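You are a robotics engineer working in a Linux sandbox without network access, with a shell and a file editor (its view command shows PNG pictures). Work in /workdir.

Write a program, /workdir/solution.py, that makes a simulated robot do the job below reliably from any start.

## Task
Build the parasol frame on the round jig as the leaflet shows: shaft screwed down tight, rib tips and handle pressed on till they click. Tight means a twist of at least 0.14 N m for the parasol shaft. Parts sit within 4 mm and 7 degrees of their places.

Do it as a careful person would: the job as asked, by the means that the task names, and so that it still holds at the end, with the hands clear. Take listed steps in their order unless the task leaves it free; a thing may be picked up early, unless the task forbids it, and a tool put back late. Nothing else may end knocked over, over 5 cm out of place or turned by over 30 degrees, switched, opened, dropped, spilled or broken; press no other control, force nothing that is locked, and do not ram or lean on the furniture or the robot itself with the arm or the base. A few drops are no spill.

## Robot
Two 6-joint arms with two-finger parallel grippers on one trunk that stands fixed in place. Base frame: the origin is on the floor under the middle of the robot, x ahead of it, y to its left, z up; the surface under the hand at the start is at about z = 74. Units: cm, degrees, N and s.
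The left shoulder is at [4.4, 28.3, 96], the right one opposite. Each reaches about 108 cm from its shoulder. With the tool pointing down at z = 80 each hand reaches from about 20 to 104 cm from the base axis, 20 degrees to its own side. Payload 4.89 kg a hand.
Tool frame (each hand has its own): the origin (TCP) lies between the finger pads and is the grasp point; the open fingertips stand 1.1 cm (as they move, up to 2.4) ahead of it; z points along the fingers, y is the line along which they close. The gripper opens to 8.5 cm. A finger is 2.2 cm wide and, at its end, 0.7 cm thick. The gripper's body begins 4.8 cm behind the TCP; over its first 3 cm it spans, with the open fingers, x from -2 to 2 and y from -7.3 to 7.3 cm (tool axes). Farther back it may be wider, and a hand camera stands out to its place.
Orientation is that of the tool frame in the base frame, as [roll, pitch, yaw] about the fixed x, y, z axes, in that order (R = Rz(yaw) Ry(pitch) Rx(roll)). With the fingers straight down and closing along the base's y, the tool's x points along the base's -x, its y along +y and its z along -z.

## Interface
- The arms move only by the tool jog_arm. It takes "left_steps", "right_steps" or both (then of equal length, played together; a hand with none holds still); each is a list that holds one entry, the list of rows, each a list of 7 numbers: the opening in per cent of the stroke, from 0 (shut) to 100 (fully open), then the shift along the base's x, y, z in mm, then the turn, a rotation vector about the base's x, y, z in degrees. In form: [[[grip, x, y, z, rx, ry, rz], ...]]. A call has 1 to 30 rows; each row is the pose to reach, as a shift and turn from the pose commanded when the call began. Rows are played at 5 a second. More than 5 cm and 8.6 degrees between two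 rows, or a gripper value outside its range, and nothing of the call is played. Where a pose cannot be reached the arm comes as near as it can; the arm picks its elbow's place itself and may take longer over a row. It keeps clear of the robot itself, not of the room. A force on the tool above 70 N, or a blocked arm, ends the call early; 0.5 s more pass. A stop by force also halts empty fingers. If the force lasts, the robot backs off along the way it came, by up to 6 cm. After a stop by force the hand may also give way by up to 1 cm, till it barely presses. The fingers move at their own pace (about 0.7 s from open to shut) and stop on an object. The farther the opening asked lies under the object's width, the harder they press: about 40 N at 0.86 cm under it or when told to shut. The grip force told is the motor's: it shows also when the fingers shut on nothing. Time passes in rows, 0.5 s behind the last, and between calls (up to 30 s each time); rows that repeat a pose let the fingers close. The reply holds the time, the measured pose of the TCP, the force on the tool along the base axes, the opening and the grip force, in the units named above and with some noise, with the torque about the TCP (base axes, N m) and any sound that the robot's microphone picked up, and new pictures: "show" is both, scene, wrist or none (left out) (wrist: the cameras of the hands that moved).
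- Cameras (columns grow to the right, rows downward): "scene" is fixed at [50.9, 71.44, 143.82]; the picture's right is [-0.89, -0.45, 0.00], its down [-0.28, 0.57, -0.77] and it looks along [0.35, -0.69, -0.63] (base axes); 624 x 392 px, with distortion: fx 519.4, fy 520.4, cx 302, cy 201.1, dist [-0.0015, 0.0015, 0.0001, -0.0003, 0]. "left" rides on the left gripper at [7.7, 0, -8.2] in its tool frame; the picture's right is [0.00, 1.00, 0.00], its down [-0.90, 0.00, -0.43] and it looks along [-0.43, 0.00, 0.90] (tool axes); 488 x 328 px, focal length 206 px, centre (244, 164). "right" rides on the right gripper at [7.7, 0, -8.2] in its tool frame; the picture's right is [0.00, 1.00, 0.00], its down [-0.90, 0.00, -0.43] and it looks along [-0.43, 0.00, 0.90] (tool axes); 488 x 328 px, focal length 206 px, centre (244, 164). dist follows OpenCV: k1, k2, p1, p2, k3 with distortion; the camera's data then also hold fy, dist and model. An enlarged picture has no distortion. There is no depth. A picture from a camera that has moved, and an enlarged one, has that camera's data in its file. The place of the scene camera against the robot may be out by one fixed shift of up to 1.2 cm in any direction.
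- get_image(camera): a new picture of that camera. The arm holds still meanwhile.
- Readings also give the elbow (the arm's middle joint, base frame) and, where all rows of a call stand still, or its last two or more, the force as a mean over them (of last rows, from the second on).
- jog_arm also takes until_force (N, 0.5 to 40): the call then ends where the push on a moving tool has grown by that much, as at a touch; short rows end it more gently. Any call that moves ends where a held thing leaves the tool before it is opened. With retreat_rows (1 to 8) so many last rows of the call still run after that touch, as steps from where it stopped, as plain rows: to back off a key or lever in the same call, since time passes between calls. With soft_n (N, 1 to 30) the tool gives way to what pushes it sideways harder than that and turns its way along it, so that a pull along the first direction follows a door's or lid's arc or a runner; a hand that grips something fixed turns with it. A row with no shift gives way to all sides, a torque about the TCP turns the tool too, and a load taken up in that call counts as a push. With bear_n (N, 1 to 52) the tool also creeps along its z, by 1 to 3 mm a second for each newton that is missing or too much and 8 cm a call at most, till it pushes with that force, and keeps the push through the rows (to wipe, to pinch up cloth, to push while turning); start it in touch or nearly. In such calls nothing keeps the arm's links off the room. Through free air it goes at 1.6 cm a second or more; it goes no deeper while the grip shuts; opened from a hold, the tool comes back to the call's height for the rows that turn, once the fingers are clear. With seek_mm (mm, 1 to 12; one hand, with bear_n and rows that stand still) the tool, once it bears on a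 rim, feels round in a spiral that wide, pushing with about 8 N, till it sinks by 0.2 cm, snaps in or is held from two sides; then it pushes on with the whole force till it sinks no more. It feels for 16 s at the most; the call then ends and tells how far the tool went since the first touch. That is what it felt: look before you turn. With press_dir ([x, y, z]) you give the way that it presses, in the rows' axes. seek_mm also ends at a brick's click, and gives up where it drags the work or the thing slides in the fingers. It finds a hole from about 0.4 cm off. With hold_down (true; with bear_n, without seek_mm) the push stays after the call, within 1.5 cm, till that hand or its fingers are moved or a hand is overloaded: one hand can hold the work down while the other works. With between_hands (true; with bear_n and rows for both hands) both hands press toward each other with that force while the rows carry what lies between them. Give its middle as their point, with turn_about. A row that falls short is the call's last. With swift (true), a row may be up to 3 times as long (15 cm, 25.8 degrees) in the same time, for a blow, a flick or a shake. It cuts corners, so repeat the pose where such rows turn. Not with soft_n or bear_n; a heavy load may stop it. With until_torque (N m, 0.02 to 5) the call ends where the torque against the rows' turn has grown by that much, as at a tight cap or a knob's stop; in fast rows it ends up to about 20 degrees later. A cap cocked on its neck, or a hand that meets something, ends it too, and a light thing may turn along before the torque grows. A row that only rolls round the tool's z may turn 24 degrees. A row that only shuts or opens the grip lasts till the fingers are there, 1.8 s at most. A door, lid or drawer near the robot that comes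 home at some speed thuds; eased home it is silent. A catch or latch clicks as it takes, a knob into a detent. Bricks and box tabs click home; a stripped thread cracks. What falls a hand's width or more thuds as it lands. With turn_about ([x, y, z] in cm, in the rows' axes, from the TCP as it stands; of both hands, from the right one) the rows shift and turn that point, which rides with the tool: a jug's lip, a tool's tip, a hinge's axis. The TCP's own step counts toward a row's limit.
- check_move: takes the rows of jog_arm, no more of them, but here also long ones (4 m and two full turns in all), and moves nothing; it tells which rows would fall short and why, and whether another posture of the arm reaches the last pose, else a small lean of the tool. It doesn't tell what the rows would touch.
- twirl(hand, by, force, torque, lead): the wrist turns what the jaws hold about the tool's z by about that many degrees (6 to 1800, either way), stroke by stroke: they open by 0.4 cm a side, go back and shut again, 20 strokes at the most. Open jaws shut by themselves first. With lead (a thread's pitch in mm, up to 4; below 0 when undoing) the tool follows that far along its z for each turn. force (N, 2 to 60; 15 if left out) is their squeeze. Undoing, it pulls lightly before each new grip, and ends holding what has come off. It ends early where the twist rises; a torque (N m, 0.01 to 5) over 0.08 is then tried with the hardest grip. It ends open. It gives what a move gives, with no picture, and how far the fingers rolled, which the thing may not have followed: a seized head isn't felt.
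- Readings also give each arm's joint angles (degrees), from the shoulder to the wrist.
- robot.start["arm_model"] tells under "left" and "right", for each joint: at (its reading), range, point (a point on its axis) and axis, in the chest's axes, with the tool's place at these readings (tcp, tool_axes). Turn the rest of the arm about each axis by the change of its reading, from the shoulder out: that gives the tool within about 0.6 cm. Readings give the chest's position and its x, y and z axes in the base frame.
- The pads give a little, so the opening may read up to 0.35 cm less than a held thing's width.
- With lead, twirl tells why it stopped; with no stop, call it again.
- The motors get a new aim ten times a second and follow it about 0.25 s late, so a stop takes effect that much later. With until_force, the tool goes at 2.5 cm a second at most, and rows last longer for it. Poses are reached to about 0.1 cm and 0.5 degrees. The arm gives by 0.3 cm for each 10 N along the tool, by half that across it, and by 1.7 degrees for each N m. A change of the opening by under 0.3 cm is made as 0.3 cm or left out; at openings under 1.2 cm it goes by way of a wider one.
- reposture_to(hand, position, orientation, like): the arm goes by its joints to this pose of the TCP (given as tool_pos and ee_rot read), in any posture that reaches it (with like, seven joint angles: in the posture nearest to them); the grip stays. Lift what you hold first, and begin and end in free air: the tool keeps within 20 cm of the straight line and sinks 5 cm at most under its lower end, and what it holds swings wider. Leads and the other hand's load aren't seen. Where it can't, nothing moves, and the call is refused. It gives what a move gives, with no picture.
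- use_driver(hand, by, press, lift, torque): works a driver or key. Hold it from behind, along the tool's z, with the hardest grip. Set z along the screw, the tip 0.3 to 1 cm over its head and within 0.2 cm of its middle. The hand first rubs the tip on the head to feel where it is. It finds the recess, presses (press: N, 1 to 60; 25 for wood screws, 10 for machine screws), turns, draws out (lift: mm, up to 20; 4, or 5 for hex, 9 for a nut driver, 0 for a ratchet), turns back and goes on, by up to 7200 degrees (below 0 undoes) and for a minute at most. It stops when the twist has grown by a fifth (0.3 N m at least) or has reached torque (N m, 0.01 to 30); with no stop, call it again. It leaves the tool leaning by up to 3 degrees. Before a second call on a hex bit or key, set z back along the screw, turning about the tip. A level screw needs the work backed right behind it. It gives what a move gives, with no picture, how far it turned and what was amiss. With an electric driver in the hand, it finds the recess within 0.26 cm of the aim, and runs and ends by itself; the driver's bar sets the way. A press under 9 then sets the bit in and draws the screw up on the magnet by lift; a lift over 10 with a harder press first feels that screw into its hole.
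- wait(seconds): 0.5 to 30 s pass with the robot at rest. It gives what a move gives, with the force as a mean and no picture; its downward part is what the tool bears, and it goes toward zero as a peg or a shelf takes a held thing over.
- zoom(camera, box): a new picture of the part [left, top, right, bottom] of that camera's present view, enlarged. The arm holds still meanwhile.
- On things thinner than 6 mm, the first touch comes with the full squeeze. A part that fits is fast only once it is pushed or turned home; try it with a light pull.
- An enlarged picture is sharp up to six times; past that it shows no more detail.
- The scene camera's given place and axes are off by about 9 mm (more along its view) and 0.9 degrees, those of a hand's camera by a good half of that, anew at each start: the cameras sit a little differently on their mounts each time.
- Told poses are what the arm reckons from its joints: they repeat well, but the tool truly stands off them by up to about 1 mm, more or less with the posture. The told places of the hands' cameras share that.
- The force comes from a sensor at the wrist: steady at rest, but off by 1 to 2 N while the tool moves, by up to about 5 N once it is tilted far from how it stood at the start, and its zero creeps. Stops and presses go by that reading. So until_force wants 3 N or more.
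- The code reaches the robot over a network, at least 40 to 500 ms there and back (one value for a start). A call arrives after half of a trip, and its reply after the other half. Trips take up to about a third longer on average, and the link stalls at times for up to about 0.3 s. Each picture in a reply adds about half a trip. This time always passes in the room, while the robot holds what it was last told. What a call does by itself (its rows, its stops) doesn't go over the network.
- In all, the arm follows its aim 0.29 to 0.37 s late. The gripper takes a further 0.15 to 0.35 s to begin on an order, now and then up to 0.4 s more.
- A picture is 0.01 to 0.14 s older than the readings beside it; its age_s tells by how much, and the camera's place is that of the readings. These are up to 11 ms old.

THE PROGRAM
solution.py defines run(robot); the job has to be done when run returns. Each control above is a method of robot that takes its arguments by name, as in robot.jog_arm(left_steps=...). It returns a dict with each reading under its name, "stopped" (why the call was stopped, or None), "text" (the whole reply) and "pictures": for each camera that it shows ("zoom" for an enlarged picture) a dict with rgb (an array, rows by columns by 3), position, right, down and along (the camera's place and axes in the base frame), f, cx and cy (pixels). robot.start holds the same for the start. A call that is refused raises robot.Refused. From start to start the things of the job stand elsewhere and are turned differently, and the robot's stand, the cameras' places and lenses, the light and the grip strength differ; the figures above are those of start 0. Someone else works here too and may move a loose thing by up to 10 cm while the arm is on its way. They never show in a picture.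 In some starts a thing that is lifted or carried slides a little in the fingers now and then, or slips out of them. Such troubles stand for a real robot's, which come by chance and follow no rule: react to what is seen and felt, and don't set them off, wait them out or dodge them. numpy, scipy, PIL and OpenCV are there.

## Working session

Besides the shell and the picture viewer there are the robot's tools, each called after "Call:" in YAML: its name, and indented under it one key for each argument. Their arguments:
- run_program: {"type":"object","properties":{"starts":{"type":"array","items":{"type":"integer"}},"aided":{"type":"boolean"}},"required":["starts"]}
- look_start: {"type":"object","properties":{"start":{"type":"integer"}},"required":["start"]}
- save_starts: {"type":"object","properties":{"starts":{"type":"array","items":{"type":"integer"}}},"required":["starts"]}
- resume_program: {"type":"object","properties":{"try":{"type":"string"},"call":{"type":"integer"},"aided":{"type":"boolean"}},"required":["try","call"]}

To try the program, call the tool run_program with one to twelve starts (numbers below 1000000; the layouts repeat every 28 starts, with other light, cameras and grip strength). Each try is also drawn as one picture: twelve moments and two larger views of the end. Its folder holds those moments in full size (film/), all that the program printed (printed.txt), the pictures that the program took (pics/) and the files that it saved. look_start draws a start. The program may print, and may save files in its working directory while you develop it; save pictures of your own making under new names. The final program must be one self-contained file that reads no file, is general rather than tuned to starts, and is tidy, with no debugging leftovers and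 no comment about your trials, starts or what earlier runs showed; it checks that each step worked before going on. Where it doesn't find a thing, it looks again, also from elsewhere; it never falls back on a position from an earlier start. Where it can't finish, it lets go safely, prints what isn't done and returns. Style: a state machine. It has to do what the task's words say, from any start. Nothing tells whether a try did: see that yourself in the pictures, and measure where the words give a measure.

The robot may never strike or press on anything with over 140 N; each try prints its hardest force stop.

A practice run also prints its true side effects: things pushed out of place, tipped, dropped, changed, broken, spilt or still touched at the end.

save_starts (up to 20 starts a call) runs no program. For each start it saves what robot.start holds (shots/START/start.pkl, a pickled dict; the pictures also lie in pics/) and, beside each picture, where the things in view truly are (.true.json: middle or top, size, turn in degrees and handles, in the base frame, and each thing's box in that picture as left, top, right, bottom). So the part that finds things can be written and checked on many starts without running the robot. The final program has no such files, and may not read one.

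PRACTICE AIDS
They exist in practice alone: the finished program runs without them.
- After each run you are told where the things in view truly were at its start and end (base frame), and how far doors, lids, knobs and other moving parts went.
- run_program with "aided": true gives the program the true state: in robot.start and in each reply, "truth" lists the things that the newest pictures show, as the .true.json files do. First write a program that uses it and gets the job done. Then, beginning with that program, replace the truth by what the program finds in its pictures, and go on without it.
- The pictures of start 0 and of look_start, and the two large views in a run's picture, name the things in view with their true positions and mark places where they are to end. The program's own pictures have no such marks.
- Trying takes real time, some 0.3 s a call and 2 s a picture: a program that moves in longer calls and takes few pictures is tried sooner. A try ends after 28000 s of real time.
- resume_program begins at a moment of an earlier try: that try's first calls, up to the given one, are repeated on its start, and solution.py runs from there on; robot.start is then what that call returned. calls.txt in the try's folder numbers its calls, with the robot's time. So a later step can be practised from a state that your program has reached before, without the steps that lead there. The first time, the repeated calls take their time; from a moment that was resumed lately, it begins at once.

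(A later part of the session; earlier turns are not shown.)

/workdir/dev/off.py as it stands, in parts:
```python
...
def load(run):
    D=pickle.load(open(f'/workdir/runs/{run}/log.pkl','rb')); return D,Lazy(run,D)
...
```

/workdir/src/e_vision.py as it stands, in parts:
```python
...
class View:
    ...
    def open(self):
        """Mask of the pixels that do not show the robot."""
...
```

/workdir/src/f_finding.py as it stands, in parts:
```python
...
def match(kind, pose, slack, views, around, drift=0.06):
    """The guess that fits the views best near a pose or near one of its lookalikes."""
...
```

Call:
run_program:
  starts: [26,27,42,43,44,45,46,47,48,49,50,51]

```text
start 26: the program ran to its end; ended at 2424 s after 978 calls; force stops 0; side effects: none; picture: runs/025_start26/film.png
truly, at the start (base frame, cm): red crown middle [82.3, -33.1, 76.8], turned 53.0 degrees; parasol rib middle [86.8, 27.5, 78.2], turned -14.0 degrees; parasol rib middle [86.0, 24.5, 78.2], turned -14.0 degrees; parasol rib middle [85.3, 21.5, 78.2], turned -14.0 degrees; parasol rib middle [84.5, 18.5, 78.2], turned -14.0 degrees; parasol rib middle [83.7, 15.5, 78.2], turned -14.0 degrees; parasol rib middle [83.0, 12.5, 78.2], turned -14.0 degrees; keeper disc middle [78.7, -17.6, 74.4], turned -177.0 degrees; red runner middle [104.1, -29.4, 75.6], turned 91.0 degrees; red rib tip middle [72.5, -32.6, 75.2], turned -85.0 degrees; red rib tip middle [72.7, -35.7, 75.2], turned -85.0 degrees; red rib tip middle [73.0, -38.8, 75.2], turned -85.0 degrees; red rib tip middle [73.2, -41.9, 75.2], turned -85.0 degrees; red rib tip middle [73.5, -45.0, 75.2], turned -85.0 degrees; red rib tip middle [73.7, -48.1, 75.2], turned -85.0 degrees; parasol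 shaft middle [94.8, -42.9, 81.9], turned -91.0 degrees
truly, at the end (base frame, cm): red crown middle [87.2, -4.0, 78.4], turned -30.0 degrees; parasol rib middle [78.8, 0.9, 80.7], turned 150.0 degrees; parasol rib middle [95.7, -8.9, 80.7], turned -30.0 degrees; parasol rib middle [78.8, -8.9, 80.7], turned -150.0 degrees; parasol rib middle [87.2, 5.8, 80.7], turned 90.0 degrees; parasol rib middle [95.7, 0.9, 80.7], turned 30.0 degrees; parasol rib middle [87.2, -13.8, 80.7], turned -90.0 degrees; keeper disc middle [87.2, -3.9, 79.5], turned -89.0 degrees; red runner middle [87.3, -4.0, 85.5], turned 53.0 degrees; red rib tip middle [103.3, 5.3, 82.8], turned -72.0 degrees; red rib tip middle [87.3, 14.6, 82.8], turned -5.0 degrees; red rib tip middle [103.3, -13.3, 82.8], turned -108.0 degrees; red rib tip middle [87.2, -22.5, 82.8], turned 169.0 degrees; red rib tip middle [71.2, -13.3, 82.8], turned 141.0 degrees; red rib tip middle [71.1, 5.2, 82.7], turned 60.0 degrees; parasol shaft middle [87.2, -4.0, 87.4], turned -42.0 degrees
PICK: the rib tip is not where it was seen
PICK: the rib tip has left the fingers
SET_DOWN: the right arm stopped on its way: stopped in row 8 (right hand): the held thing left the tool; the commanded pose is now the measured one
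The parasol frame is built.
t 2424.4 calls 978 cpu 191 MB 310

start 27: the program ran to its end; ended at 2789 s after 1102 calls; force stops 0; side effects: none; picture: runs/025_start27/film.png
truly, at the start (base frame, cm): red crown middle [91.5, -35.2, 76.5], turned 145.0 degrees; parasol rib middle [87.3, 29.6, 78.2], turned -8.0 degrees; parasol rib middle [86.9, 26.5, 78.2], turned -8.0 degrees; parasol rib middle [86.5, 23.4, 78.2], turned -8.0 degrees; parasol rib middle [86.0, 20.4, 78.2], turned -8.0 degrees; parasol rib middle [85.6, 17.3, 78.2], turned -8.0 degrees; parasol rib middle [85.2, 14.2, 78.2], turned -8.0 degrees; keeper disc middle [97.8, -45.2, 74.4], turned 80.0 degrees; red runner middle [69.7, -22.9, 75.6], turned -85.0 degrees; red rib tip middle [68.5, -36.8, 75.2], turned -99.0 degrees; red rib tip middle [68.1, -39.8, 75.2], turned -99.0 degrees; red rib tip middle [67.6, -42.9, 75.2], turned -99.0 degrees; red rib tip middle [67.1, -45.9, 75.2], turned -99.0 degrees; red rib tip middle [66.6, -49.0, 75.2], turned -99.0 degrees; red rib tip middle [66.2, -52.1, 75.2], turned -99.0 degrees; parasol shaft middle [87.9, -51.1, 81.9], turned -90.0 degrees
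truly, at the end (base frame, cm): red crown middle [82.2, -14.0, 78.4], turned 30.0 degrees; parasol rib middle [73.7, -18.9, 80.7], turned -150.0 degrees; parasol rib middle [82.2, -23.8, 80.7], turned -90.0 degrees; parasol rib middle [82.2, -4.2, 80.7], turned 91.0 degrees; parasol rib middle [90.7, -18.9, 80.7], turned -30.0 degrees; parasol rib middle [90.7, -9.1, 80.7], turned 30.0 degrees; parasol rib middle [73.8, -9.1, 80.7], turned 150.0 degrees; keeper disc middle [82.3, -14.0, 79.5], turned -115.0 degrees; red runner middle [82.2, -14.0, 85.5], turned 119.0 degrees; red rib tip middle [98.3, -4.6, 82.8], turned -47.0 degrees; red rib tip middle [82.1, 4.5, 82.8], turned 1.0 degrees; red rib tip middle [82.2, -32.5, 82.8], turned -180.0 degrees; red rib tip middle [98.3, -23.2, 82.8], turned -120.0 degrees; red rib tip middle [66.2, -23.3, 82.7], turned 120.0 degrees; red rib tip middle [66.1, -4.8, 82.7], turned 61.0 degrees; parasol shaft middle [82.2, -14.0, 87.4], turned -63.0 degrees
INSERT: the crown does not go in
PICK: the runner is not where it was seen
The parasol frame is built.
t 2788.9 calls 1102 cpu 165 MB 325

start 42: the program ran to its end; ended at 2515 s after 1005 calls; force stops 0; side effects: none; picture: runs/025_start42/film.png
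truly, at the start (base frame, cm): red crown middle [76.1, -31.2, 76.8], turned -73.0 degrees; parasol rib middle [87.9, 16.5, 78.2], turned -7.0 degrees; parasol rib middle [87.5, 13.4, 78.2], turned -7.0 degrees; parasol rib middle [87.1, 10.4, 78.2], turned -7.0 degrees; parasol rib middle [86.7, 7.3, 78.2], turned -7.0 degrees; parasol rib middle [86.3, 4.2, 78.2], turned -7.0 degrees; parasol rib middle [85.9, 1.1, 78.2], turned -7.0 degrees; keeper disc middle [88.3, -53.0, 74.4], turned -180.0 degrees; red runner middle [68.2, -26.4, 75.6], turned 117.0 degrees; red rib tip middle [72.8, -43.5, 75.2], turned -89.0 degrees; red rib tip middle [72.9, -46.6, 75.2], turned -89.0 degrees; red rib tip middle [72.9, -49.7, 75.2], turned -89.0 degrees; red rib tip middle [73.0, -52.8, 75.2], turned -89.0 degrees; red rib tip middle [73.1, -55.9, 75.2], turned -89.0 degrees; red rib tip middle [73.1, -59.0, 75.2], turned -89.0 degrees; parasol shaft middle [89.5, -43.3, 81.9], turned -127.0 degrees
truly, at the end (base frame, cm): red crown middle [87.2, -14.0, 78.4], turned -150.0 degrees; parasol rib middle [95.7, -18.9, 80.7], turned -30.0 degrees; parasol rib middle [95.7, -9.1, 80.7], turned 30.0 degrees; parasol rib middle [87.2, -23.8, 80.7], turned -90.0 degrees; parasol rib middle [78.8, -9.1, 80.7], turned 150.0 degrees; parasol rib middle [87.2, -4.2, 80.7], turned 90.0 degrees; parasol rib middle [78.7, -18.9, 80.7], turned -150.0 degrees; keeper disc middle [87.2, -14.0, 79.5], turned -167.0 degrees; red runner middle [87.2, -13.9, 85.5], turned 110.0 degrees; red rib tip middle [103.3, -23.3, 82.8], turned -108.0 degrees; red rib tip middle [103.3, -4.7, 82.8], turned 177.0 degrees; red rib tip middle [87.1, 4.5, 82.8], turned -19.0 degrees; red rib tip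 middle [87.2, -32.6, 82.8], turned 180.0 degrees; red rib tip middle [71.2, -4.8, 82.7], turned 61.0 degrees; red rib tip middle [71.2, -23.3, 82.7], turned 120.0 degrees; parasol shaft middle [87.2, -14.0, 87.4], turned -99.0 degrees
PICK: the rib has left the fingers
INSERT: the right arm stopped on its way: stopped in row 3 (right hand): the held thing left the tool; the commanded pose is now the measured one
The parasol frame is built.
t 2515.0 calls 1005 cpu 179 MB 324

start 43: the program ran to its end; ended at 2174 s after 860 calls; force stops 0; side effects: none; picture: runs/025_start43/film.png
truly, at the start (base frame, cm): red crown middle [81.7, -29.3, 76.8], turned -106.0 degrees; parasol rib middle [75.7, 31.9, 78.2], turned 23.0 degrees; parasol rib middle [76.9, 29.0, 78.2], turned 23.0 degrees; parasol rib middle [78.1, 26.1, 78.2], turned 23.0 degrees; parasol rib middle [79.3, 23.3, 78.2], turned 23.0 degrees; parasol rib middle [80.5, 20.4, 78.2], turned 23.0 degrees; parasol rib middle [81.7, 17.5, 78.2], turned 23.0 degrees; keeper disc middle [68.8, -21.3, 74.4], turned -126.0 degrees; red runner middle [100.1, -43.6, 75.6], turned 13.0 degrees; red rib tip middle [66.1, -32.1, 75.2], turned -74.0 degrees; red rib tip middle [67.0, -35.1, 75.2], turned -74.0 degrees; red rib tip middle [67.8, -38.1, 75.2], turned -74.0 degrees; red rib tip middle [68.7, -41.0, 75.2], turned -74.0 degrees; red rib tip middle [69.5, -44.0, 75.2], turned -74.0 degrees; red rib tip middle [70.4, -47.0, 75.2], turned -74.0 degrees; parasol shaft middle [84.6, -50.1, 81.9], turned -81.0 degrees
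truly, at the end (base frame, cm): red crown middle [82.2, -9.0, 78.4], turned -30.0 degrees; parasol rib middle [73.7, -13.9, 80.7], turned -149.0 degrees; parasol rib middle [82.2, 0.8, 80.7], turned 90.0 degrees; parasol rib middle [73.7, -4.1, 80.7], turned 151.0 degrees; parasol rib middle [82.2, -18.8, 80.7], turned -90.0 degrees; parasol rib middle [90.7, -4.0, 80.7], turned 30.0 degrees; parasol rib middle [90.7, -13.9, 80.7], turned -30.0 degrees; keeper disc middle [82.2, -8.9, 79.5], turned 161.0 degrees; red runner middle [82.3, -9.0, 85.5], turned 129.0 degrees; red rib tip middle [66.2, -18.2, 82.7], turned 120.0 degrees; red rib tip middle [82.3, -27.5, 82.8], turned -179.0 degrees; red rib tip middle [66.1, 0.2, 82.7], turned 61.0 degrees; red rib tip middle [82.1, 9.6, 82.8], turned 1.0 degrees; red rib tip middle [98.3, 0.4, 82.8], turned -72.0 degrees; red rib tip middle [98.3, -18.3, 82.8], turned -114.0 degrees; parasol shaft middle [82.2, -9.0, 87.4], turned -96.0 degrees
The parasol frame is built.
t 2174.0 calls 860 cpu 129 MB 272

start 44: the program ran to its end; ended at 2562 s after 904 calls; force stops 0; side effects: none; picture: runs/025_start44/film.png
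truly, at the start (base frame, cm): red crown middle [80.4, -13.1, 76.8], turned 23.0 degrees; parasol rib middle [74.9, 34.1, 78.2], turned 25.0 degrees; parasol rib middle [76.2, 31.3, 78.2], turned 25.0 degrees; parasol rib middle [77.5, 28.5, 78.2], turned 25.0 degrees; parasol rib middle [78.8, 25.6, 78.2], turned 25.0 degrees; parasol rib middle [80.1, 22.8, 78.2], turned 25.0 degrees; parasol rib middle [81.4, 20.0, 78.2], turned 25.0 degrees; keeper disc middle [109.4, -27.3, 74.4], turned -60.0 degrees; red runner middle [78.2, -19.5, 75.6], turned -108.0 degrees; red rib tip middle [76.9, -27.0, 75.2], turned -89.0 degrees; red rib tip middle [77.0, -30.1, 75.2], turned -89.0 degrees; red rib tip middle [77.0, -33.2, 75.2], turned -89.0 degrees; red rib tip middle [77.1, -36.3, 75.2], turned -89.0 degrees; red rib tip middle [77.1, -39.4, 75.2], turned -89.0 degrees; red rib tip middle [77.1, -42.5, 75.2], turned -89.0 degrees; parasol shaft middle [97.8, -25.7, 81.9], turned -53.0 degrees
truly, at the end (base frame, cm): red crown middle [82.2, 1.0, 78.4], turned -150.0 degrees; parasol rib middle [82.2, 10.8, 80.7], turned 90.0 degrees; parasol rib middle [73.7, -3.9, 80.7], turned -150.0 degrees; parasol rib middle [73.7, 5.9, 80.7], turned 150.0 degrees; parasol rib middle [90.7, -3.9, 80.7], turned -30.0 degrees; parasol rib middle [82.2, -8.8, 80.7], turned -90.0 degrees; parasol rib middle [90.7, 5.9, 80.7], turned 30.0 degrees; keeper disc middle [82.2, 1.0, 79.5], turned -27.0 degrees; red runner middle [82.2, 1.0, 85.5], turned 155.0 degrees; red rib tip middle [82.1, 19.5, 82.8], turned -5.0 degrees; red rib tip middle [82.3, -17.6, 82.8], turned -179.0 degrees; red rib tip middle [98.3, -8.3, 82.8], turned -114.0 degrees; red rib tip middle [98.2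, 10.4, 82.8], turned -65.0 degrees; red rib tip middle [66.2, -8.3, 82.7], turned 120.0 degrees; red rib tip middle [66.1, 10.2, 82.7], turned 65.0 degrees; parasol shaft middle [82.2, 1.0, 87.4], turned -65.0 degrees
PLAN: a keeper disc is not in sight
INSERT: the right arm stopped on its way: stopped in row 3 (right hand): the held thing left the tool; the commanded pose is now the measured one
The parasol frame is built.
t 2561.7 calls 904 cpu 155 MB 310

start 45: the program ran to its end; ended at 2650 s after 968 calls; force stops 0; side effects: none; picture: runs/025_start45/film.png
truly, at the start (base frame, cm): red crown middle [81.1, -21.9, 76.8], turned -124.0 degrees; parasol rib middle [93.3, 34.0, 78.2], turned -36.0 degrees; parasol rib middle [91.4, 31.5, 78.2], turned -36.0 degrees; parasol rib middle [89.6, 29.0, 78.2], turned -36.0 degrees; parasol rib middle [87.8, 26.5, 78.2], turned -36.0 degrees; parasol rib middle [86.0, 23.9, 78.2], turned -36.0 degrees; parasol rib middle [84.1, 21.4, 78.2], turned -36.0 degrees; keeper disc middle [69.0, -12.8, 74.4], turned -14.0 degrees; red runner middle [80.4, -30.1, 75.6], turned 153.0 degrees; red rib tip middle [71.1, -29.7, 75.2], turned -78.0 degrees; red rib tip middle [71.8, -32.7, 75.2], turned -78.0 degrees; red rib tip middle [72.5, -35.8, 75.2], turned -78.0 degrees; red rib tip middle [73.1, -38.8, 75.2], turned -78.0 degrees; red rib tip middle [73.8, -41.8, 75.2], turned -78.0 degrees; red rib tip middle [74.4, -44.9, 75.2], turned -78.0 degrees; parasol shaft middle [89.4, -43.4, 81.9], turned -87.0 degrees
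truly, at the end (base frame, cm): red crown middle [82.2, -4.0, 78.4], turned 150.0 degrees; parasol rib middle [90.7, 0.9, 80.7], turned 30.0 degrees; parasol rib middle [82.2, -13.8, 80.7], turned -90.0 degrees; parasol rib middle [73.8, -8.9, 80.7], turned -150.0 degrees; parasol rib middle [90.7, -8.9, 80.7], turned -30.0 degrees; parasol rib middle [82.2, 5.8, 80.7], turned 90.0 degrees; parasol rib middle [73.7, 0.9, 80.7], turned 151.0 degrees; keeper disc middle [82.3, -4.0, 79.5], turned -171.0 degrees; red runner middle [82.3, -4.0, 85.5], turned -170.0 degrees; red rib tip middle [82.2, -22.6, 82.8], turned -180.0 degrees; red rib tip middle [98.3, -13.3, 82.8], turned -114.0 degrees; red rib tip middle [82.2, 14.5, 82.8], turned -5.0 degrees; red rib tip middle [66.1, 5.1, 82.7], turned 60.0 degrees; red rib tip middle [98.3, 5.3, 82.8], turned -56.0 degrees; red rib tip middle [66.2, -13.3, 82.7], turned 120.0 degrees; parasol shaft middle [82.2, -4.0, 87.4], turned -70.0 degrees
INSERT: the rib does not go in
INSERT: the rib does not go in
The parasol frame is built.
t 2649.5 calls 968 cpu 206 MB 326

start 46: the program ran to its end; ended at 2088 s after 799 calls; force stops 0; side effects: none; picture: runs/025_start46/film.png
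truly, at the start (base frame, cm): red crown middle [84.2, -51.0, 76.8], turned 115.0 degrees; parasol rib middle [96.2, 31.3, 78.2], turned -33.0 degrees; parasol rib middle [94.6, 28.7, 78.2], turned -33.0 degrees; parasol rib middle [92.9, 26.1, 78.2], turned -33.0 degrees; parasol rib middle [91.2, 23.4, 78.2], turned -33.0 degrees; parasol rib middle [89.5, 20.8, 78.2], turned -33.0 degrees; parasol rib middle [87.9, 18.2, 78.2], turned -33.0 degrees; keeper disc middle [72.2, -17.4, 74.4], turned 63.0 degrees; red runner middle [87.7, -13.5, 75.6], turned -163.0 degrees; red rib tip middle [72.7, -26.5, 75.2], turned -61.0 degrees; red rib tip middle [74.2, -29.2, 75.2], turned -61.0 degrees; red rib tip middle [75.7, -31.9, 75.2], turned -61.0 degrees; red rib tip middle [77.2, -34.6, 75.2], turned -61.0 degrees; red rib tip middle [78.8, -37.3, 75.2], turned -61.0 degrees; red rib tip middle [80.3, -40.0, 75.2], turned -61.0 degrees; parasol shaft middle [90.5, -36.5, 81.9], turned -104.0 degrees
truly, at the end (base frame, cm): red crown middle [88.6, 3.8, 78.4], turned -133.0 degrees; parasol rib middle [98.5, 2.8, 80.1], turned -7.0 degrees; parasol rib middle [96.2, 10.3, 80.1], turned 45.0 degrees; parasol rib middle [79.2, 6.1, 81.1], turned 170.0 degrees; parasol rib middle [92.4, -5.4, 80.5], turned -76.0 degrees; parasol rib middle [81.3, -2.6, 81.1], turned -145.0 degrees; parasol rib middle [87.2, 13.2, 81.6], turned 107.0 degrees; keeper disc middle [88.6, 3.9, 79.4], turned 135.0 degrees; red runner middle [85.0, -1.0, 76.2], turned -120.0 degrees; red rib tip middle [72.7, -26.5, 75.2], turned -61.0 degrees; red rib tip middle [74.2, -29.2, 75.2], turned -61.0 degrees; red rib tip middle [75.7, -31.9, 75.2], turned -61.0 degrees; red rib tip middle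 [77.2, -34.6, 75.2], turned -61.0 degrees; red rib tip middle [78.8, -37.3, 75.2], turned -61.0 degrees; red rib tip middle [80.3, -40.0, 75.2], turned -61.0 degrees; parasol shaft middle [89.2, 3.9, 87.4], turned 3.0 degrees
INSERT: the right arm stopped on its way: stopped in row 3 (right hand): the force on the tool changed by as much as was asked; the commanded pose now lies on the row's line, as far along as the tool got
INSERT: the right arm stopped on its way: stopped in row 5 (right hand): the force on the tool changed by as much as was asked; the commanded pose now lies on the row's line, as far along as the tool got
CHECK: the runner is not seen in its place
NUDGE: no hand reaches the runner
NUDGE: no hand reaches the runner
NUDGE: no hand reaches the runner
NUDGE: no hand reaches the runner
Not done: runner, handle, rib tip, rib tip, rib tip, rib tip, rib tip, rib tip
t 2087.7 calls 799 cpu 372 MB 311

start 47: the program ran to its end; ended at 2665 s after 959 calls; force stops 0; side effects: none; picture: runs/025_start47/film.png
truly, at the start (base frame, cm): red crown middle [73.6, -33.7, 76.8], turned 129.0 degrees; parasol rib middle [78.3, 22.0, 78.2], turned -8.0 degrees; parasol rib middle [77.9, 18.9, 78.2], turned -8.0 degrees; parasol rib middle [77.5, 15.8, 78.2], turned -8.0 degrees; parasol rib middle [77.1, 12.8, 78.2], turned -8.0 degrees; parasol rib middle [76.7, 9.7, 78.2], turned -8.0 degrees; parasol rib middle [76.3, 6.6, 78.2], turned -8.0 degrees; keeper disc middle [84.9, -44.3, 74.4], turned -134.0 degrees; red runner middle [78.0, -26.5, 75.6], turned 146.0 degrees; red rib tip middle [71.5, -43.2, 75.2], turned -79.0 degrees; red rib tip middle [72.1, -46.3, 75.2], turned -79.0 degrees; red rib tip middle [72.7, -49.3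, 75.2], turned -79.0 degrees; red rib tip middle [73.3, -52.4, 75.2], turned -79.0 degrees; red rib tip middle [73.9, -55.4, 75.2], turned -79.0 degrees; red rib tip middle [74.5, -58.5, 75.2], turned -79.0 degrees; parasol shaft middle [96.5, -55.3, 81.9], turned -105.0 degrees
truly, at the end (base frame, cm): red crown middle [87.2, -14.0, 78.4], turned 30.0 degrees; parasol rib middle [95.7, -9.0, 80.7], turned 30.0 degrees; parasol rib middle [95.7, -18.9, 80.7], turned -30.0 degrees; parasol rib middle [87.2, -4.2, 80.7], turned 90.0 degrees; parasol rib middle [87.2, -23.8, 80.7], turned -90.0 degrees; parasol rib middle [78.7, -18.9, 80.7], turned -150.0 degrees; parasol rib middle [78.8, -9.1, 80.7], turned 151.0 degrees; keeper disc middle [87.2, -13.9, 79.5], turned -87.0 degrees; red runner middle [87.2, -14.0, 85.5], turned 161.0 degrees; red rib tip middle [103.3, -4.6, 82.8], turned -68.0 degrees; red rib tip middle [103.3, -23.2, 82.8], turned -107.0 degrees; red rib tip middle [87.2, 4.6, 82.8], turned -5.0 degrees; red rib tip middle [87.2, -32.5, 82.8], turned -180.0 degrees; red rib tip middle [71.2, -23.3, 82.7], turned 120.0 degrees; red rib tip middle [71.2, -4.8, 82.7], turned 60.0 degrees; parasol shaft middle [87.2, -14.0, 87.4], turned -30.0 degrees
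INSERT: the rib does not go in
INSERT: the rib does not go in
PICK: the rib tip is not where it was seen
The parasol frame is built.
t 2665.1 calls 959 cpu 157 MB 325

start 48: the program ran to its end; ended at 2628 s after 957 calls; force stops 0; side effects: none; picture: runs/025_start48/film.png
truly, at the start (base frame, cm): red crown middle [78.5, -54.1, 76.8], turned -30.0 degrees; parasol rib middle [71.3, 33.8, 78.2], turned 12.0 degrees; parasol rib middle [72.0, 30.8, 78.2], turned 12.0 degrees; parasol rib middle [72.6, 27.8, 78.2], turned 12.0 degrees; parasol rib middle [73.2, 24.7, 78.2], turned 12.0 degrees; parasol rib middle [73.8, 21.7, 78.2], turned 12.0 degrees; parasol rib middle [74.5, 18.7, 78.2], turned 12.0 degrees; keeper disc middle [88.8, -19.8, 74.4], turned -101.0 degrees; red runner middle [75.8, -38.6, 75.6], turned -80.0 degrees; red rib tip middle [67.7, -28.9, 75.2], turned -83.0 degrees; red rib tip middle [68.1, -31.9, 75.2], turned -83.0 degrees; red rib tip middle [68.5, -35.0, 75.2], turned -83.0 degrees; red rib tip middle [68.9, -38.1, 75.2], turned -83.0 degrees; red rib tip middle [69.3, -41.2, 75.2], turned -83.0 degrees; red rib tip middle [69.7, -44.2, 75.2], turned -83.0 degrees; parasol shaft middle [90.1, -45.5, 81.9], turned -110.0 degrees
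truly, at the end (base frame, cm): red crown middle [82.2, -4.0, 78.4], turned 30.0 degrees; parasol rib middle [90.7, -8.9, 80.7], turned -30.0 degrees; parasol rib middle [82.2, 5.8, 80.7], turned 90.0 degrees; parasol rib middle [73.8, -8.9, 80.7], turned -150.0 degrees; parasol rib middle [82.2, -13.8, 80.7], turned -90.0 degrees; parasol rib middle [73.8, 0.9, 80.7], turned 151.0 degrees; parasol rib middle [90.7, 0.9, 80.7], turned 30.0 degrees; keeper disc middle [82.2, -3.9, 79.5], turned 93.0 degrees; red runner middle [82.2, -4.0, 85.5], turned 63.0 degrees; red rib tip middle [66.1, 5.2, 82.7], turned 61.0 degrees; red rib tip middle [82.2, -22.5, 82.8], turned 180.0 degrees; red rib tip middle [98.3, 5.3, 82.8], turned -65.0 degrees; red rib tip middle [98.3, -13.3, 82.8], turned -114.0 degrees; red rib tip middle [82.2, 14.6, 82.8], turned -6.0 degrees; red rib tip middle [66.2, -13.4, 82.7], turned 120.0 degrees; parasol shaft middle [82.2, -4.0, 87.4], turned -134.0 degrees
PICK: the rib has left the fingers
PICK: the rib has left the fingers
The parasol frame is built.
t 2627.9 calls 957 cpu 192 MB 328

start 49: the program ran to its end; ended at 2279 s after 827 calls; force stops 0; side effects: none; picture: runs/025_start49/film.png
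truly, at the start (base frame, cm): red crown middle [88.9, -26.8, 76.8], turned -22.0 degrees; parasol rib middle [76.7, 27.5, 78.2], turned -3.0 degrees; parasol rib middle [76.6, 24.4, 78.2], turned -3.0 degrees; parasol rib middle [76.4, 21.3, 78.2], turned -3.0 degrees; parasol rib middle [76.2, 18.2, 78.2], turned -3.0 degrees; parasol rib middle [76.0, 15.1, 78.2], turned -3.0 degrees; parasol rib middle [75.8, 12.0, 78.2], turned -3.0 degrees; keeper disc middle [68.9, -21.8, 74.4], turned 111.0 degrees; red runner middle [67.7, -12.2, 75.6], turned 31.0 degrees; red rib tip middle [65.7, -33.5, 75.2], turned -82.0 degrees; red rib tip middle [66.1, -36.6, 75.2], turned -82.0 degrees; red rib tip middle [66.6, -39.7, 75.2], turned -82.0 degrees; red rib tip middle [67.0, -42.7, 75.2], turned -82.0 degrees; red rib tip middle [67.5, -45.8, 75.2], turned -82.0 degrees; red rib tip middle [67.9, -48.9, 75.2], turned -82.0 degrees; parasol shaft middle [96.8, -46.8, 81.9], turned -53.0 degrees
truly, at the end (base frame, cm): red crown middle [82.2, -9.0, 78.4], turned 90.0 degrees; parasol rib middle [82.2, 0.8, 80.7], turned 90.0 degrees; parasol rib middle [73.7, -13.9, 80.7], turned -151.0 degrees; parasol rib middle [90.7, -13.9, 80.7], turned -30.0 degrees; parasol rib middle [90.7, -4.0, 80.7], turned 30.0 degrees; parasol rib middle [82.2, -18.8, 80.7], turned -90.0 degrees; parasol rib middle [73.7, -4.1, 80.7], turned 151.0 degrees; keeper disc middle [82.2, -9.0, 79.5], turned -57.0 degrees; red runner middle [82.2, -8.9, 85.5], turned 178.0 degrees; red rib tip middle [82.1, 9.6, 82.8], turned 1.0 degrees; red rib tip middle [82.2, -27.5, 82.8], turned 180.0 degrees; red rib tip middle [98.3, -18.3, 82.8], turned -114.0 degrees; red rib tip middle [98.2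, 0.4, 82.8], turned -47.0 degrees; red rib tip middle [66.1, 0.2, 82.7], turned 61.0 degrees; red rib tip middle [66.2, -18.3, 82.7], turned 120.0 degrees; parasol shaft middle [82.2, -9.0, 87.4], turned -68.0 degrees
The parasol frame is built.
t 2279.4 calls 827 cpu 148 MB 272

start 50: the program ran to its end; ended at 2143 s after 808 calls; force stops 0; side effects: none; picture: runs/025_start50/film.png
truly, at the start (base frame, cm): red crown middle [103.6, -32.9, 76.8], turned 88.0 degrees; parasol rib middle [78.9, 28.1, 78.2], turned 18.0 degrees; parasol rib middle [79.9, 25.1, 78.2], turned 18.0 degrees; parasol rib middle [80.9, 22.2, 78.2], turned 18.0 degrees; parasol rib middle [81.8, 19.2, 78.2], turned 18.0 degrees; parasol rib middle [82.8, 16.3, 78.2], turned 18.0 degrees; parasol rib middle [83.7, 13.3, 78.2], turned 18.0 degrees; keeper disc middle [72.4, -18.4, 74.4], turned 136.0 degrees; red runner middle [97.0, -43.3, 75.6], turned 140.0 degrees; red rib tip middle [70.1, -28.8, 75.2], turned -101.0 degrees; red rib tip middle [69.5, -31.8, 75.2], turned -101.0 degrees; red rib tip middle [68.9, -34.9, 75.2], turned -101.0 degrees; red rib tip middle [68.3, -37.9, 75.2], turned -101.0 degrees; red rib tip middle [67.7, -41.0, 75.2], turned -101.0 degrees; red rib tip middle [67.1, -44.0, 75.2], turned -101.0 degrees; parasol shaft middle [79.3, -42.4, 81.9], turned -88.0 degrees
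truly, at the end (base frame, cm): red crown middle [82.2, -4.0, 78.4], turned 30.0 degrees; parasol rib middle [73.7, -8.9, 80.7], turned -150.0 degrees; parasol rib middle [90.7, -8.9, 80.7], turned -30.0 degrees; parasol rib middle [82.2, 5.8, 80.7], turned 90.0 degrees; parasol rib middle [73.8, 0.9, 80.7], turned 150.0 degrees; parasol rib middle [82.2, -13.8, 80.7], turned -90.0 degrees; parasol rib middle [90.7, 0.9, 80.7], turned 30.0 degrees; keeper disc middle [82.2, -4.0, 79.5], turned 96.0 degrees; red runner middle [82.2, -4.0, 85.5], turned -61.0 degrees; red rib tip middle [98.3, -13.3, 82.8], turned -114.0 degrees; red rib tip middle [82.2, -22.6, 82.8], turned -179.0 degrees; red rib tip middle [98.3, 5.3, 82.8], turned -65.0 degrees; red rib tip middle [66.2, -13.3, 82.7], turned 120.0 degrees; red rib tip middle [82.2, 14.5, 82.8], turned -5.0 degrees; red rib tip middle [66.1, 5.2, 82.7], turned 60.0 degrees; parasol shaft middle [82.2, -4.0, 87.4], turned 20.0 degrees
The parasol frame is built.
t 2142.8 calls 808 cpu 126 MB 274

start 51: the program ran to its end; ended at 3440 s after 1245 calls; force stops 0; side effects: none; picture: runs/025_start51/film.png
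truly, at the start (base frame, cm): red crown middle [84.2, -54.0, 76.8], turned -86.0 degrees; parasol rib middle [85.6, 31.0, 78.2], turned -8.0 degrees; parasol rib middle [85.2, 28.0, 78.2], turned -8.0 degrees; parasol rib middle [84.8, 24.9, 78.2], turned -8.0 degrees; parasol rib middle [84.4, 21.8, 78.2], turned -8.0 degrees; parasol rib middle [83.9, 18.8, 78.2], turned -8.0 degrees; parasol rib middle [83.5, 15.7, 78.2], turned -8.0 degrees; keeper disc middle [82.1, -46.7, 74.4], turned 164.0 degrees; red runner middle [89.0, -17.6, 75.6], turned 19.0 degrees; red rib tip middle [69.9, -33.8, 75.2], turned -89.0 degrees; red rib tip middle [70.0, -36.9, 75.2], turned -89.0 degrees; red rib tip middle [70.1, -40.0, 75.2], turned -89.0 degrees; red rib tip middle [70.1, -43.1, 75.2], turned -89.0 degrees; red rib tip middle [70.2, -46.2, 75.2], turned -89.0 degrees; red rib tip middle [70.2, -49.3, 75.2], turned -89.0 degrees; parasol shaft middle [94.8, -37.9, 81.9], turned -90.0 degrees
truly, at the end (base frame, cm): red crown middle [82.2, -4.0, 78.4], turned -150.0 degrees; parasol rib middle [73.8, -8.9, 80.7], turned -150.0 degrees; parasol rib middle [82.2, -13.8, 80.7], turned -90.0 degrees; parasol rib middle [90.8, 0.9, 80.7], turned 30.0 degrees; parasol rib middle [82.2, 5.8, 80.7], turned 90.0 degrees; parasol rib middle [90.7, -8.9, 80.7], turned -30.0 degrees; parasol rib middle [73.8, 0.9, 80.7], turned 151.0 degrees; keeper disc middle [82.2, -3.9, 79.5], turned -121.0 degrees; red runner middle [82.3, -4.0, 85.5], turned 28.0 degrees; red rib tip middle [98.3, 5.3, 82.8], turned -65.0 degrees; red rib tip middle [98.2, -13.3, 82.8], turned -115.0 degrees; red rib tip middle [82.2, -22.5, 82.8], turned -179.0 degrees; red rib tip middle [82.1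, 14.6, 82.8], turned -5.0 degrees; red rib tip middle [66.1, 5.2, 82.7], turned 60.0 degrees; red rib tip middle [66.2, -13.3, 82.7], turned 120.0 degrees; parasol shaft middle [82.2, -4.0, 87.4], turned -87.0 degrees
INSERT: the crown does not go in
INSERT: the crown does not go in
INSERT: the crown does not go in
INSERT: the crown does not go in
INSERT: the crown does not go in
INSERT: the crown does not go in
PICK: the rib tip is not where it was seen
The parasol frame is built.
t 3439.9 calls 1245 cpu 245 MB 329
```

```bash
cd /workdir; grep -c SHORT runs/025*/trace.txt | tr '\n' ' '; grep -n "!!\|leg.*runner" runs/025_start46/trace.txt | cut -c1-120 | head; L=$(grep -n "leg.*runner" runs/025_start46/trace.txt | head -1 | cut -d: -f1); sed -n "$L,+95p" runs/025_start46/trace.txt | grep -v "fit jig\|fit crown" | sed 's/  */ /g; s/ M \[[^]]*\]//; s/,//g' | cut -c1-105
```

```text
runs/025_start26/trace.txt:2 runs/025_start27/trace.txt:0 runs/025_start42/trace.txt:1 runs/025_start43/trace.txt:1 runs/025_start44/trace.txt:2 runs/025_start45/trace.txt:2 runs/025_start46/trace.txt:0 runs/025_start47/trace.txt:1 runs/025_start48/trace.txt:0 runs/025_start49/trace.txt:1 runs/025_start50/trace.txt:2 runs/025_start51/trace.txt:0 657:  leg right runner w 2.35 c 0.8 lean 20.0 21.0 [ 87.81 -13.5   73.96] [87.17  0.95 83.84]
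672:  !! the right arm stopped on its way: stopped in row 3 (right hand): the force on the tool changed by as much as wa
689:  !! the right arm stopped on its way: stopped in row 5 (right hand): the force on the tool changed by as much as wa
724:  !! the runner is not seen in its place
891:  !! no hand reaches the runner
943:  !! no hand reaches the runner
993:  !! no hand reaches the runner
1044:  !! no hand reaches the runner
 leg right runner w 2.35 c 0.8 lean 20.0 21.0 [ 87.81 -13.5 73.96] [87.17 0.95 83.84]
PICK call 487 t 1270.6
 488 l 7 [80.51 1.71 90.43] F [-0.9 1.0 -0.6] w 4.72 0.1 
 489 l 18 [42.05 29.99 106.05] F [0.7 -0.1 0.1] w 4.72 0.1 
 490 r 18 [86.09 -15.2 88.23] F [0.5 -1.0 -0.1] w 3.24 0.0 
 491 r 7 [87.81 -15.65 82.69] F [0.7 -0.4 0.3] w 3.24 0.1 
 492 zoom right pic 111
 fit runner sup 0.85 seen 1.00 d [-0.05 0.07 0.08 0.01 0.08 -0. ]
 493 r 12 uf [87.69 -14.27 78.76] F [0.8 -1.2 0.3] w 3.24 0.1 
 494 r 3 [87.69 -14.27 78.76] F [0.6 -1.0 0.2] w 2.2 45.4 
 495 r 9 uf [87.66 -14.26 82.24] F [0.3 -1.0 -0.2] w 2.2 45.0 
HOVER call 495 t 1293.8
INSERT call 495 t 1293.8
 496 r 10 uf [89.48 -12.18 85.67] F [0.5 -5.0 -3.3] w 2.2 45.2 stopped in row 3 (right hand): the force o
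 497 r 9 [88.05 -13.54 83.21] F [0.6 -0.6 -0.1] w 2.2 44.9 
 !! the right arm stopped on its way: stopped in row 3 (right hand): the force on the tool changed by as 
RECOVER call 497 t 1304.8
 498 r 9 uf [88.06 -13.57 86.17] F [0.4 -1.2 -2.2] w 2.2 45.3 
INSPECT call 498 t 1307.4
 499 zoom right pic 112
 500 l 20 [70.97 -5.17 90.16] F [-2.7 2.9 0.7] w 4.72 0.1 
 501 zoom left pic 113
 fit runner sup 0.88 seen 1.42 d [-0.02 -0.01 -0. -0.07 0.36 -0.02]
 fit runner sup 0.89 seen 1.42 d [-0.02 -0.01 -0.01 -0.15 1.14 -0.05]
 fit runner sup 0.89 seen 1.42 d [ 0. -0.01 -0. -0.11 0.06 -0.04]
 hold d [-0.02 -0.01 -0. -0.07 0.36 -0.02]
PLAN call 501 t 1312.9
HOVER call 501 t 1312.9
 502 l 20 [42.01 30.01 105.97] F [0.9 0.0 0.1] w 4.72 0.2 
INSERT call 502 t 1318.5
 503 r 14 uf [89.29 -13.18 89.05] F [-0.8 -5.0 -2.0] w 2.2 44.7 stopped in row 5 (right hand): the force 
 504 r 4 [88.95 -13.16 88.4] F [-0.1 -3.4 -1.4] w 2.2 44.8 
 !! the right arm stopped on its way: stopped in row 5 (right hand): the force on the tool changed by as 
RECOVER call 504 t 1323.0
INSPECT call 504 t 1323.0
 505 zoom right pic 114
 506 l 19 [73.26 -3.37 93.13] F [-2.8 3.2 1.1] w 4.72 0.1 
 507 zoom left pic 115
 fit runner sup 0.83 seen 1.40 d [-0.01 -0.02 -0. -0.01 0.21 -0. ]
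 fit runner sup 0.84 seen 1.42 d [-0.05 -0.03 0.01 -0.05 1.27 -0.02]
 fit runner sup 0.84 seen 1.42 d [-0. -0.01 -0. -0.03 0.14 -0.01]
 hold d [-0.01 -0.02 -0. -0.01 0.21 -0. ]
PLAN call 507 t 1328.3
HOVER call 507 t 1328.3
 508 l 19 [41.95 29.96 106.01] F [1.2 -0.1 -0.6] w 4.72 0.1 
INSERT call 508 t 1333.6
 509 r 11 uf [89.58 -2.54 100.69] F [1.2 0.3 0.2] w 2.2 45.1 thud thud 
 510 r 8 uf [86.31 0.75 100.27] F [1.3 0.9 1.0] w 2.2 45.1 
 511 zoom right pic 116
 512 l 20 [75.34 15.56 103.65] F [-2.5 3.7 2.0] w 4.72 0.1 
 513 zoom left pic 117
 fit runner sup 0.93 seen 1.44 d [-0. 0. 0.01 -0.01 0.11 -0.01]
 fit shaft sup 0.21 seen 0.52 d [ 0. 0. 0. 0.01 0.07 -0. ]
 fit runner sup 0.93 seen 1.44 d [0.01 0. 0.03 0.07 0.8 0.03]
 fit runner sup 0.93 seen 1.44 d [ 0.02 -0.01 0.02 0.04 0.04 0.02]
 hold d [-0. 0. 0.01 -0.01 0.11 -0.01]
 514 r 24 uf [86.29 0.82 97.73] F [0.7 0.4 0.8] w 2.2 45.0 
 515 r 30 uf [86.32 0.78 89.08] F [0.8 1.0 0.9] w 2.2 44.5 
 516 r 10 uf [86.46 0.75 88.2] F [0.5 0.6 1.0] w 2.2 44.9 
CHECK call 516 t 1366.4
 517 r 3 [86.46 0.75 88.2] F [0.3 0.6 1.0] w 3.28 0.1 
 518 r 7 [84.96 0.38 92.11] F [1.1 1.1 0.6] w 3.28 0.0 
 519 zoom left pic 118
 520 zoom right pic 119
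 fit runner sup 0.08 seen 1.70 d [-0.21 0.05 -0.23 -0.02 -0.09 0. ]
 !! the runner is not seen in its place
RECOVER call 520 t 1370.5
SURVEY call 520 t 1370.5
 521 r 7 [80.93 -2.57 92.19] F [1.4 1.0 1.0] w 3.28 0.1 
 522 r 18 [42.02 -29.98 106.04] F [1.4 -0.4 1.4] w 3.28 0.0 
 523 l 30 [70.63 34.25 94.59] F [-1.0 0.1 -0.4] w 4.72 0.1 
 524 l 4 [70.13 34.93 94.49] F [-0.8 0.4 -0.9] w 4.72 0.1 
 525 get_image left pic 120
 526 zoom left pic 121
 527 l 30 [70.18 33.36 94.21] F [-0.8 1.7 -0.5] w 4.72 0.2 
 528 l 14 [70.12 32.79 94.59] F [-1.0 1.8 -0.2] w 4.72 0.0 
 529 get_image left pic 122
 530 zoom left pic 123
 531 l 11 [64.95 12.45 88.05] F [-1.5 0.7 -0.5] w 4.72 0.1 
 532 get_image left pic 124
 533 zoom left pic 125
 534 l 15 [74.35 -3.85 94.46] F [-0.5 -0.8 -1.5] w 4.72 0.0 
 535 get_image left pic 126
 536 zoom left pic 127
 537 l 15 [85.59 9.81 103.51] F [0.4 0.4 -0.2] w 4.72 0.0 
 538 get_image left pic 128
 539 zoom left pic 129
 540 l 23 [42.0 30.03 106.02] F [1.2 0.3 -0.4] w 4.72 0.0 
 541 r 17 [82.41 -7.08 102.74] F [0.5 -0.4 0.7] w 3.28 0.0 
 542 get_image right pic 130
 543 zoom right pic 131
 544 r 22 [90.66 -16.82 97.47] F [0.3 -0.8 -1.1] w 3.28 0.1 
 545 get_image right pic 132
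 546 zoom right pic 133
```

```bash
cd /workdir && cat > tmp/cr.py <<'E'
import pickle,numpy as np,glob,re,sys
from scipy.spatial.transform import Rotation as R
np.set_printoptions(precision=2,suppress=True,linewidth=200)
for d in sorted(glob.glob('/workdir/runs/02[35]_*')):
    D=pickle.load(open(d+'/log.pkl','rb')); S=D['snaps']; ks=sorted(S)
    T=dict((n,np.array(p)) for n,p in S[ks[0]]['things']); J=T['jig']; e=J[:3,3]-[2.22,1,74]; e[:2]=(e[:2]+2.5)%5-2.5
    n=0; st=''; last=None
    for l in open(d+'/trace.txt'):
        m=re.match(r'([A-Z_]+) call',l)
        if m:
            st=m.group(1)
            if st=='CHECK': break
        if ' leg ' in l: leg=' '.join(l.split()[1:2]+l.split()[6:10])
        if st=='INSERT' and 'stopped' in l and 'force' in l: n+=1
    print(d[-2:],n,'jig err',e,R.from_matrix(J[:3,:3]).as_euler('xyz',True),leg)
E
python3 tmp/cr.py; grep -h SHORT -B1 runs/025_start{26,44,50}/trace.txt | sed 's/  */ /g; s/ M \[[^]]*\]//; s/,//g' | cut -c1-100 | head -8
```

```text
14 1 jig err [-0.07 -0.03 -0.06] [-0.03  0.08 -0.01] right 0.0 lean 0.0 0.0
15 1 jig err [-0.04 -0.02 -0.04] [ 0.15 -0.02 60.01] right 0.0 lean 0.0 0.0
16 1 jig err [ 0.05 -0.13 -0.02] [-0.06  0.03 59.94] right 0.3 lean 0.0 0.0
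17 15 jig err [ 0.1  -0.   -0.07] [ 0.05  0.03 -0.01] right 0.0 lean 0.0 0.0
18 1 jig err [-0.06 -0.02 -0.11] [ 0.05  0.01 59.95] right 0.3 lean 30.0 30.0
19 2 jig err [ 0.07 -0.07  0.01] [-0.12  0.05  0.03] right 0.0 lean 0.0 0.0
20 1 jig err [ 0.13 -0.    0.02] [-0.09 -0.12 60.01] right 0.0 lean 30.0 30.0
21 1 jig err [-0.03  0.04 -0.06] [0.05 0.04 0.07] right 0.0 lean 0.0 0.0
22 1 jig err [-0.06 -0.08 -0.02] [ 0.06 -0.06 59.97] right 0.0 lean 20.0 20.0
23 2 jig err [-0.08 -0.08 -0.06] [ 0.01  0.06 59.99] right 0.0 lean 30.0 30.0
24 2 jig err [-0.13  0.03 -0.13] [ 0.06  0.08 60.01] right 0.0 lean 10.0 10.0
25 1 jig err [0.04 0.02 0.01] [-0.   -0.04 60.03] right 0.0 lean 10.0 10.0
26 1 jig err [ 0.08 -0.01 -0.  ] [-0.06 -0.08 60.04] right 0.0 lean 10.0 10.0
27 8 jig err [ 0.06 -0.08 -0.07] [-0.06 -0.1   0.  ] right 0.0 lean 14.0 30.0
42 1 jig err [ 0.05 -0.01 -0.01] [ 0.08 -0.01  0.01] right 0.0 lean 0.0 0.0
43 1 jig err [ 0.02  0.02 -0.01] [-0.03 -0.06  0.03] right 0.0 lean 0.0 0.0
44 1 jig err [-0.04  0.   -0.05] [ 0.04 -0.08 60.01] right 0.3 lean 0.0 0.0
45 1 jig err [ 0.03 -0.02  0.  ] [ 0.02 -0.04  0.04] right 0.0 lean 0.0 0.0
46 1 jig err [ 0.02 -0.03 -0.06] [-0.02 -0.   59.97] right 0.3 lean 30.0 30.0
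47 1 jig err [ 0.03 -0.01 -0.04] [-0.06  0.06 60.01] right 0.0 lean 0.0 0.0
48 1 jig err [ 0.01 -0.01 -0.01] [-0.01 -0.04 60.02] right 0.0 lean 30.0 30.0
49 1 jig err [ 0.09 -0.04 -0.07] [ 0.06 -0.12 60.  ] right 0.0 lean 0.0 0.0
50 1 jig err [-0.08  0.05 -0.04] [ 0.02 -0.09 60.07] right 0.0 lean 20.0 20.0
51 43 jig err [ 0.14 -0.11  0.01] [-0.09 -0.   59.97] right 0.0 lean 0.0 0.0
 552 r 3 [85.76 -3.63 97.54] F [-2.2 -3.1 25.1] w 2.97 36.2 
 SHORT [-0.47 -0.01 -0.32 0.06 -0.4 0.15] t: 1404.5 left_tool_pos: [84.26 12.54 107.8] left_ee_rot: 
--
 556 r 7 [82.32 -2.83 98.94] F [-1.9 -3.0 1.6] w 3.85 0.1 
 SHORT [-0.58 0.04 -0.44 -0.34 -1.29 0.53] t: 1411.4 left_tool_pos: [84.32 12.54 107.74] left_ee_rot
--
 563 r 3 [81.72 -0.03 97.82] F [2.5 0.1 15.3] w 2.97 35.5 
 SHORT [-0.33 0.02 -0.28 -0.06 -0.1 -0.13] t: 1597.5 left_tool_pos: [74.39 11.38 100.8] left_ee_rot:
```

```bash
cd /workdir && awk '/^CHECK/{exit} /leg|stopped in row|hold d|!!|^SET_DOWN/{print}' runs/025_start51/trace.txt | sed 's/  */ /g; s/,//g; s/ w 5.*//; s/ r [0-9]* uf//' | cut -c1-100 | awk '{printf "%s%s",$0,(NR%2?" | ":"\n")}' | head -44
```

```text
 leg right crown |  hold d [ 0.01 0.03 0.03 0.01 -0.1 0.09]
 132 [82.37 -4.45 79.83] F [-0.6 1.0 1.6] M [-0.2 0.05 -0.02] |  136 [82.32 -4.48 80.43] F [0.0 0.8 1.0] M [-0.18 -0.04 -0.06]
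 140 [82.43 -4.47 80.51] F [-0.4 0.8 2.0] M [-0.17 -0.03 -0.05] |  hold d [ 0.04 0. 0.04 0.26 -0.28 0.18]
 147 [82.3 -4.48 80.44] F [-0.5 0.7 0.9] M [-0.24 0.07 0.01] |  150 [82.4 -4.51 80.5] F [-1.1 1.5 1.9] M [-0.22 -0.08 -0.06]
 153 [82.38 -4.5 80.57] F [-0.4 0.8 1.9] M [-0.16 0.08 0.0] |  hold d [-0. 0.01 -0.01 -0.08 0.11 0.1 ]
 159 [82.39 -4.45 80.47] F [0.0 0.8 2.5] M [-0.15 -0.08 -0.07] |  !! the crown does not go in
 hold d [ 0. -0.02 0. 0.1 -0.12 0.05] |  hold d [-0.03 -0.01 -0.01 -0.07 0.44 0.02]
 173 [81.92 -3.9 80.62] F [-0.1 0.2 1.0] M [0.08 0.14 0.04] |  176 [82.07 -4.02 80.82] F [0.5 0.1 1.0] M [0.0 0.02 0.02]
 180 [81.89 -3.85 80.58] F [-0.2 0.3 0.7] M [0.03 0.1 0.03] |  hold d [-0.2 -0.03 0. 0.02 0.32 0.03]
 187 [81.79 -3.87 80.54] F [0.0 2.1 1.3] M [0.14 0.02 0.06] |  190 [81.81 -3.88 80.19] F [0.0 0.9 -5.5] M [0.03 0.06 -0.05]
 193 [81.8 -3.79 80.51] F [0.6 -0.6 2.1] M [0.04 0.06 0.05] |  hold d [-0. -0.02 -0.01 -0. 0.38 0.01]
 199 [81.79 -3.98 80.56] F [0.4 2.1 1.8] M [0.18 0.07 0.06] |  !! the crown does not go in
 hold d [ 0.03 -0. 0. 0.03 -0.17 0.02] |  hold d [ 0.04 0.03 0.01 0.21 -0.49 0.01]
 212 [81.91 -4.37 80.55] F [0.8 2.3 2.0] M [-0.17 0.16 -0.03] |  215 [81.88 -4.32 79.62] F [0.6 1.5 1.2] M [-0.18 0.2 -0.03]
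 219 [81.87 -4.42 80.55] F [0.4 3.4 2.6] M [-0.11 0.16 -0.03] |  hold d [ 0.1 0.06 0.01 0.12 0.68 -0.1 ]
 225 [82.03 -4.27 80.65] F [-0.4 1.4 1.9] M [-0.17 0.16 -0.05] |  229 [81.96 -4.34 80.46] F [1.3 1.0 3.0] M [-0.2 0.13 -0.05]
 234 [81.99 -4.36 80.69] F [0.0 1.0 2.3] M [-0.1 0.2 0.0] |  hold d [-0.03 -0.04 -0.02 0.14 -0.38 0.03]
 240 [82.15 -4.38 80.7] F [0.4 1.3 2.3] M [-0.22 0.14 -0.05] |  !! the crown does not go in
 hold d [-0. 0.02 0.01 0.06 0.19 -0. ] |  hold d [-0.03 -0.02 -0.01 -0.32 0.04 0.02]
 255 [82.19 -3.59 80.49] F [-1.8 -0.8 -0.2] M [0.14 -0.11 0.14] |  258 [82.17 -3.58 80.5] F [-2.1 -0.6 0.3] M [0.17 -0.13 0.16]
 261 [82.12 -3.56 80.51] F [-1.7 -0.9 0.3] M [0.1 -0.04 0.11] |  hold d [-0.05 -0.02 0.01 -0.23 0.04 -0.04]
 267 [82.23 -3.53 80.56] F [-1.4 -1.5 -0.2] M [0.15 -0.09 0.11] |  270 [82.15 -3.58 80.54] F [-1.5 -0.5 0.1] M [0.12 -0.04 0.1]
 273 [82.29 -3.53 80.56] F [-1.5 -2.0 -0.6] M [0.13 -0.04 0.1] |  hold d [-0.01 0.01 0. -0.13 -0.06 -0.05]
 279 [82.06 -3.56 80.49] F [-0.5 -1.2 0.9] M [0.14 -0.07 0.1] |  !! the crown does not go in
SET_DOWN call 280 t 772.6 |  287 [83.75 -27.46 77.44] F [-1.1 -1.1 0.5] M [0.12 -0.12 0.1]
 leg right crown |  hold d [-0.01 -0.02 0. 0.14 -0.01 -0.1 ]
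 302 [82.31 -4.04 80.78] F [-0.4 -0.3 0.6] M [0.12 0.12 0.0] |  306 [82.31 -4.15 80.84] F [-1.3 1.4 0.9] M [0.06 0.11 0.01]
 309 [82.24 -3.98 80.64] F [-1.2 0.1 1.0] M [0.02 0.05 -0.01] |  hold d [-0.17 -0.01 0.02 -0.01 0.41 -0.09]
 315 [82.22 -4.04 80.62] F [0.4 0.1 0.8] M [0.08 -0.05 0.05] |  319 [82.25 -4.02 80.69] F [-1.1 -0.2 0.0] M [0.04 0.01 0.0]
 323 [82.19 -4.01 80.67] F [0.0 -0.3 0.6] M [0.04 -0.02 0.0] |  hold d [ 0. -0.03 -0.01 0.11 0.09 0.02]
 330 [82.28 -4.13 80.8] F [-0.1 0.9 1.3] M [0.06 0.03 -0.02] |  !! the crown does not go in
 hold d [ 0.02 -0. 0.01 -0.15 -0.22 0. ] |  hold d [ 0.04 0.02 0.01 0.06 -0.19 -0.07]
 344 [82.35 -4.16 80.8] F [-1.0 0.1 0.8] M [0.09 0.04 0.0] |  347 [82.32 -4.02 80.67] F [-3.5 0.5 1.4] M [0.05 0.08 0.0]
 351 [82.32 -4.16 80.8] F [-0.3 1.2 0.1] M [0.01 -0.04 0.01] |  hold d [ 0.14 0.05 0.01 0.11 -0.29 -0.1 ]
 357 [82.43 -4.05 80.79] F [-1.0 0.0 0.9] M [0.01 -0.01 0.0] |  360 [82.25 -4.03 80.31] F [0.7 -0.2 0.0] M [-0.05 -0.01 -0.06]
 363 [82.28 -4.11 80.72] F [-0.5 0.9 -0.1] M [0.02 0.01 0.01] |  hold d [-0.01 0.02 0. -0.13 0.13 0. ]
 369 [82.36 -3.99 80.77] F [-1.0 -0.2 0.3] M [-0.05 -0.04 0.0] |  !! the crown does not go in
 hold d [-0.01 -0.01 -0. 0.1 -0.09 -0.04] |  hold d [ 0.02 0. -0.01 -0.27 -0.12 -0.12]
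 382 [82.27 -4.05 79.21] F [0.0 0.5 1.6] M [0.11 0.02 0.0] | 
```

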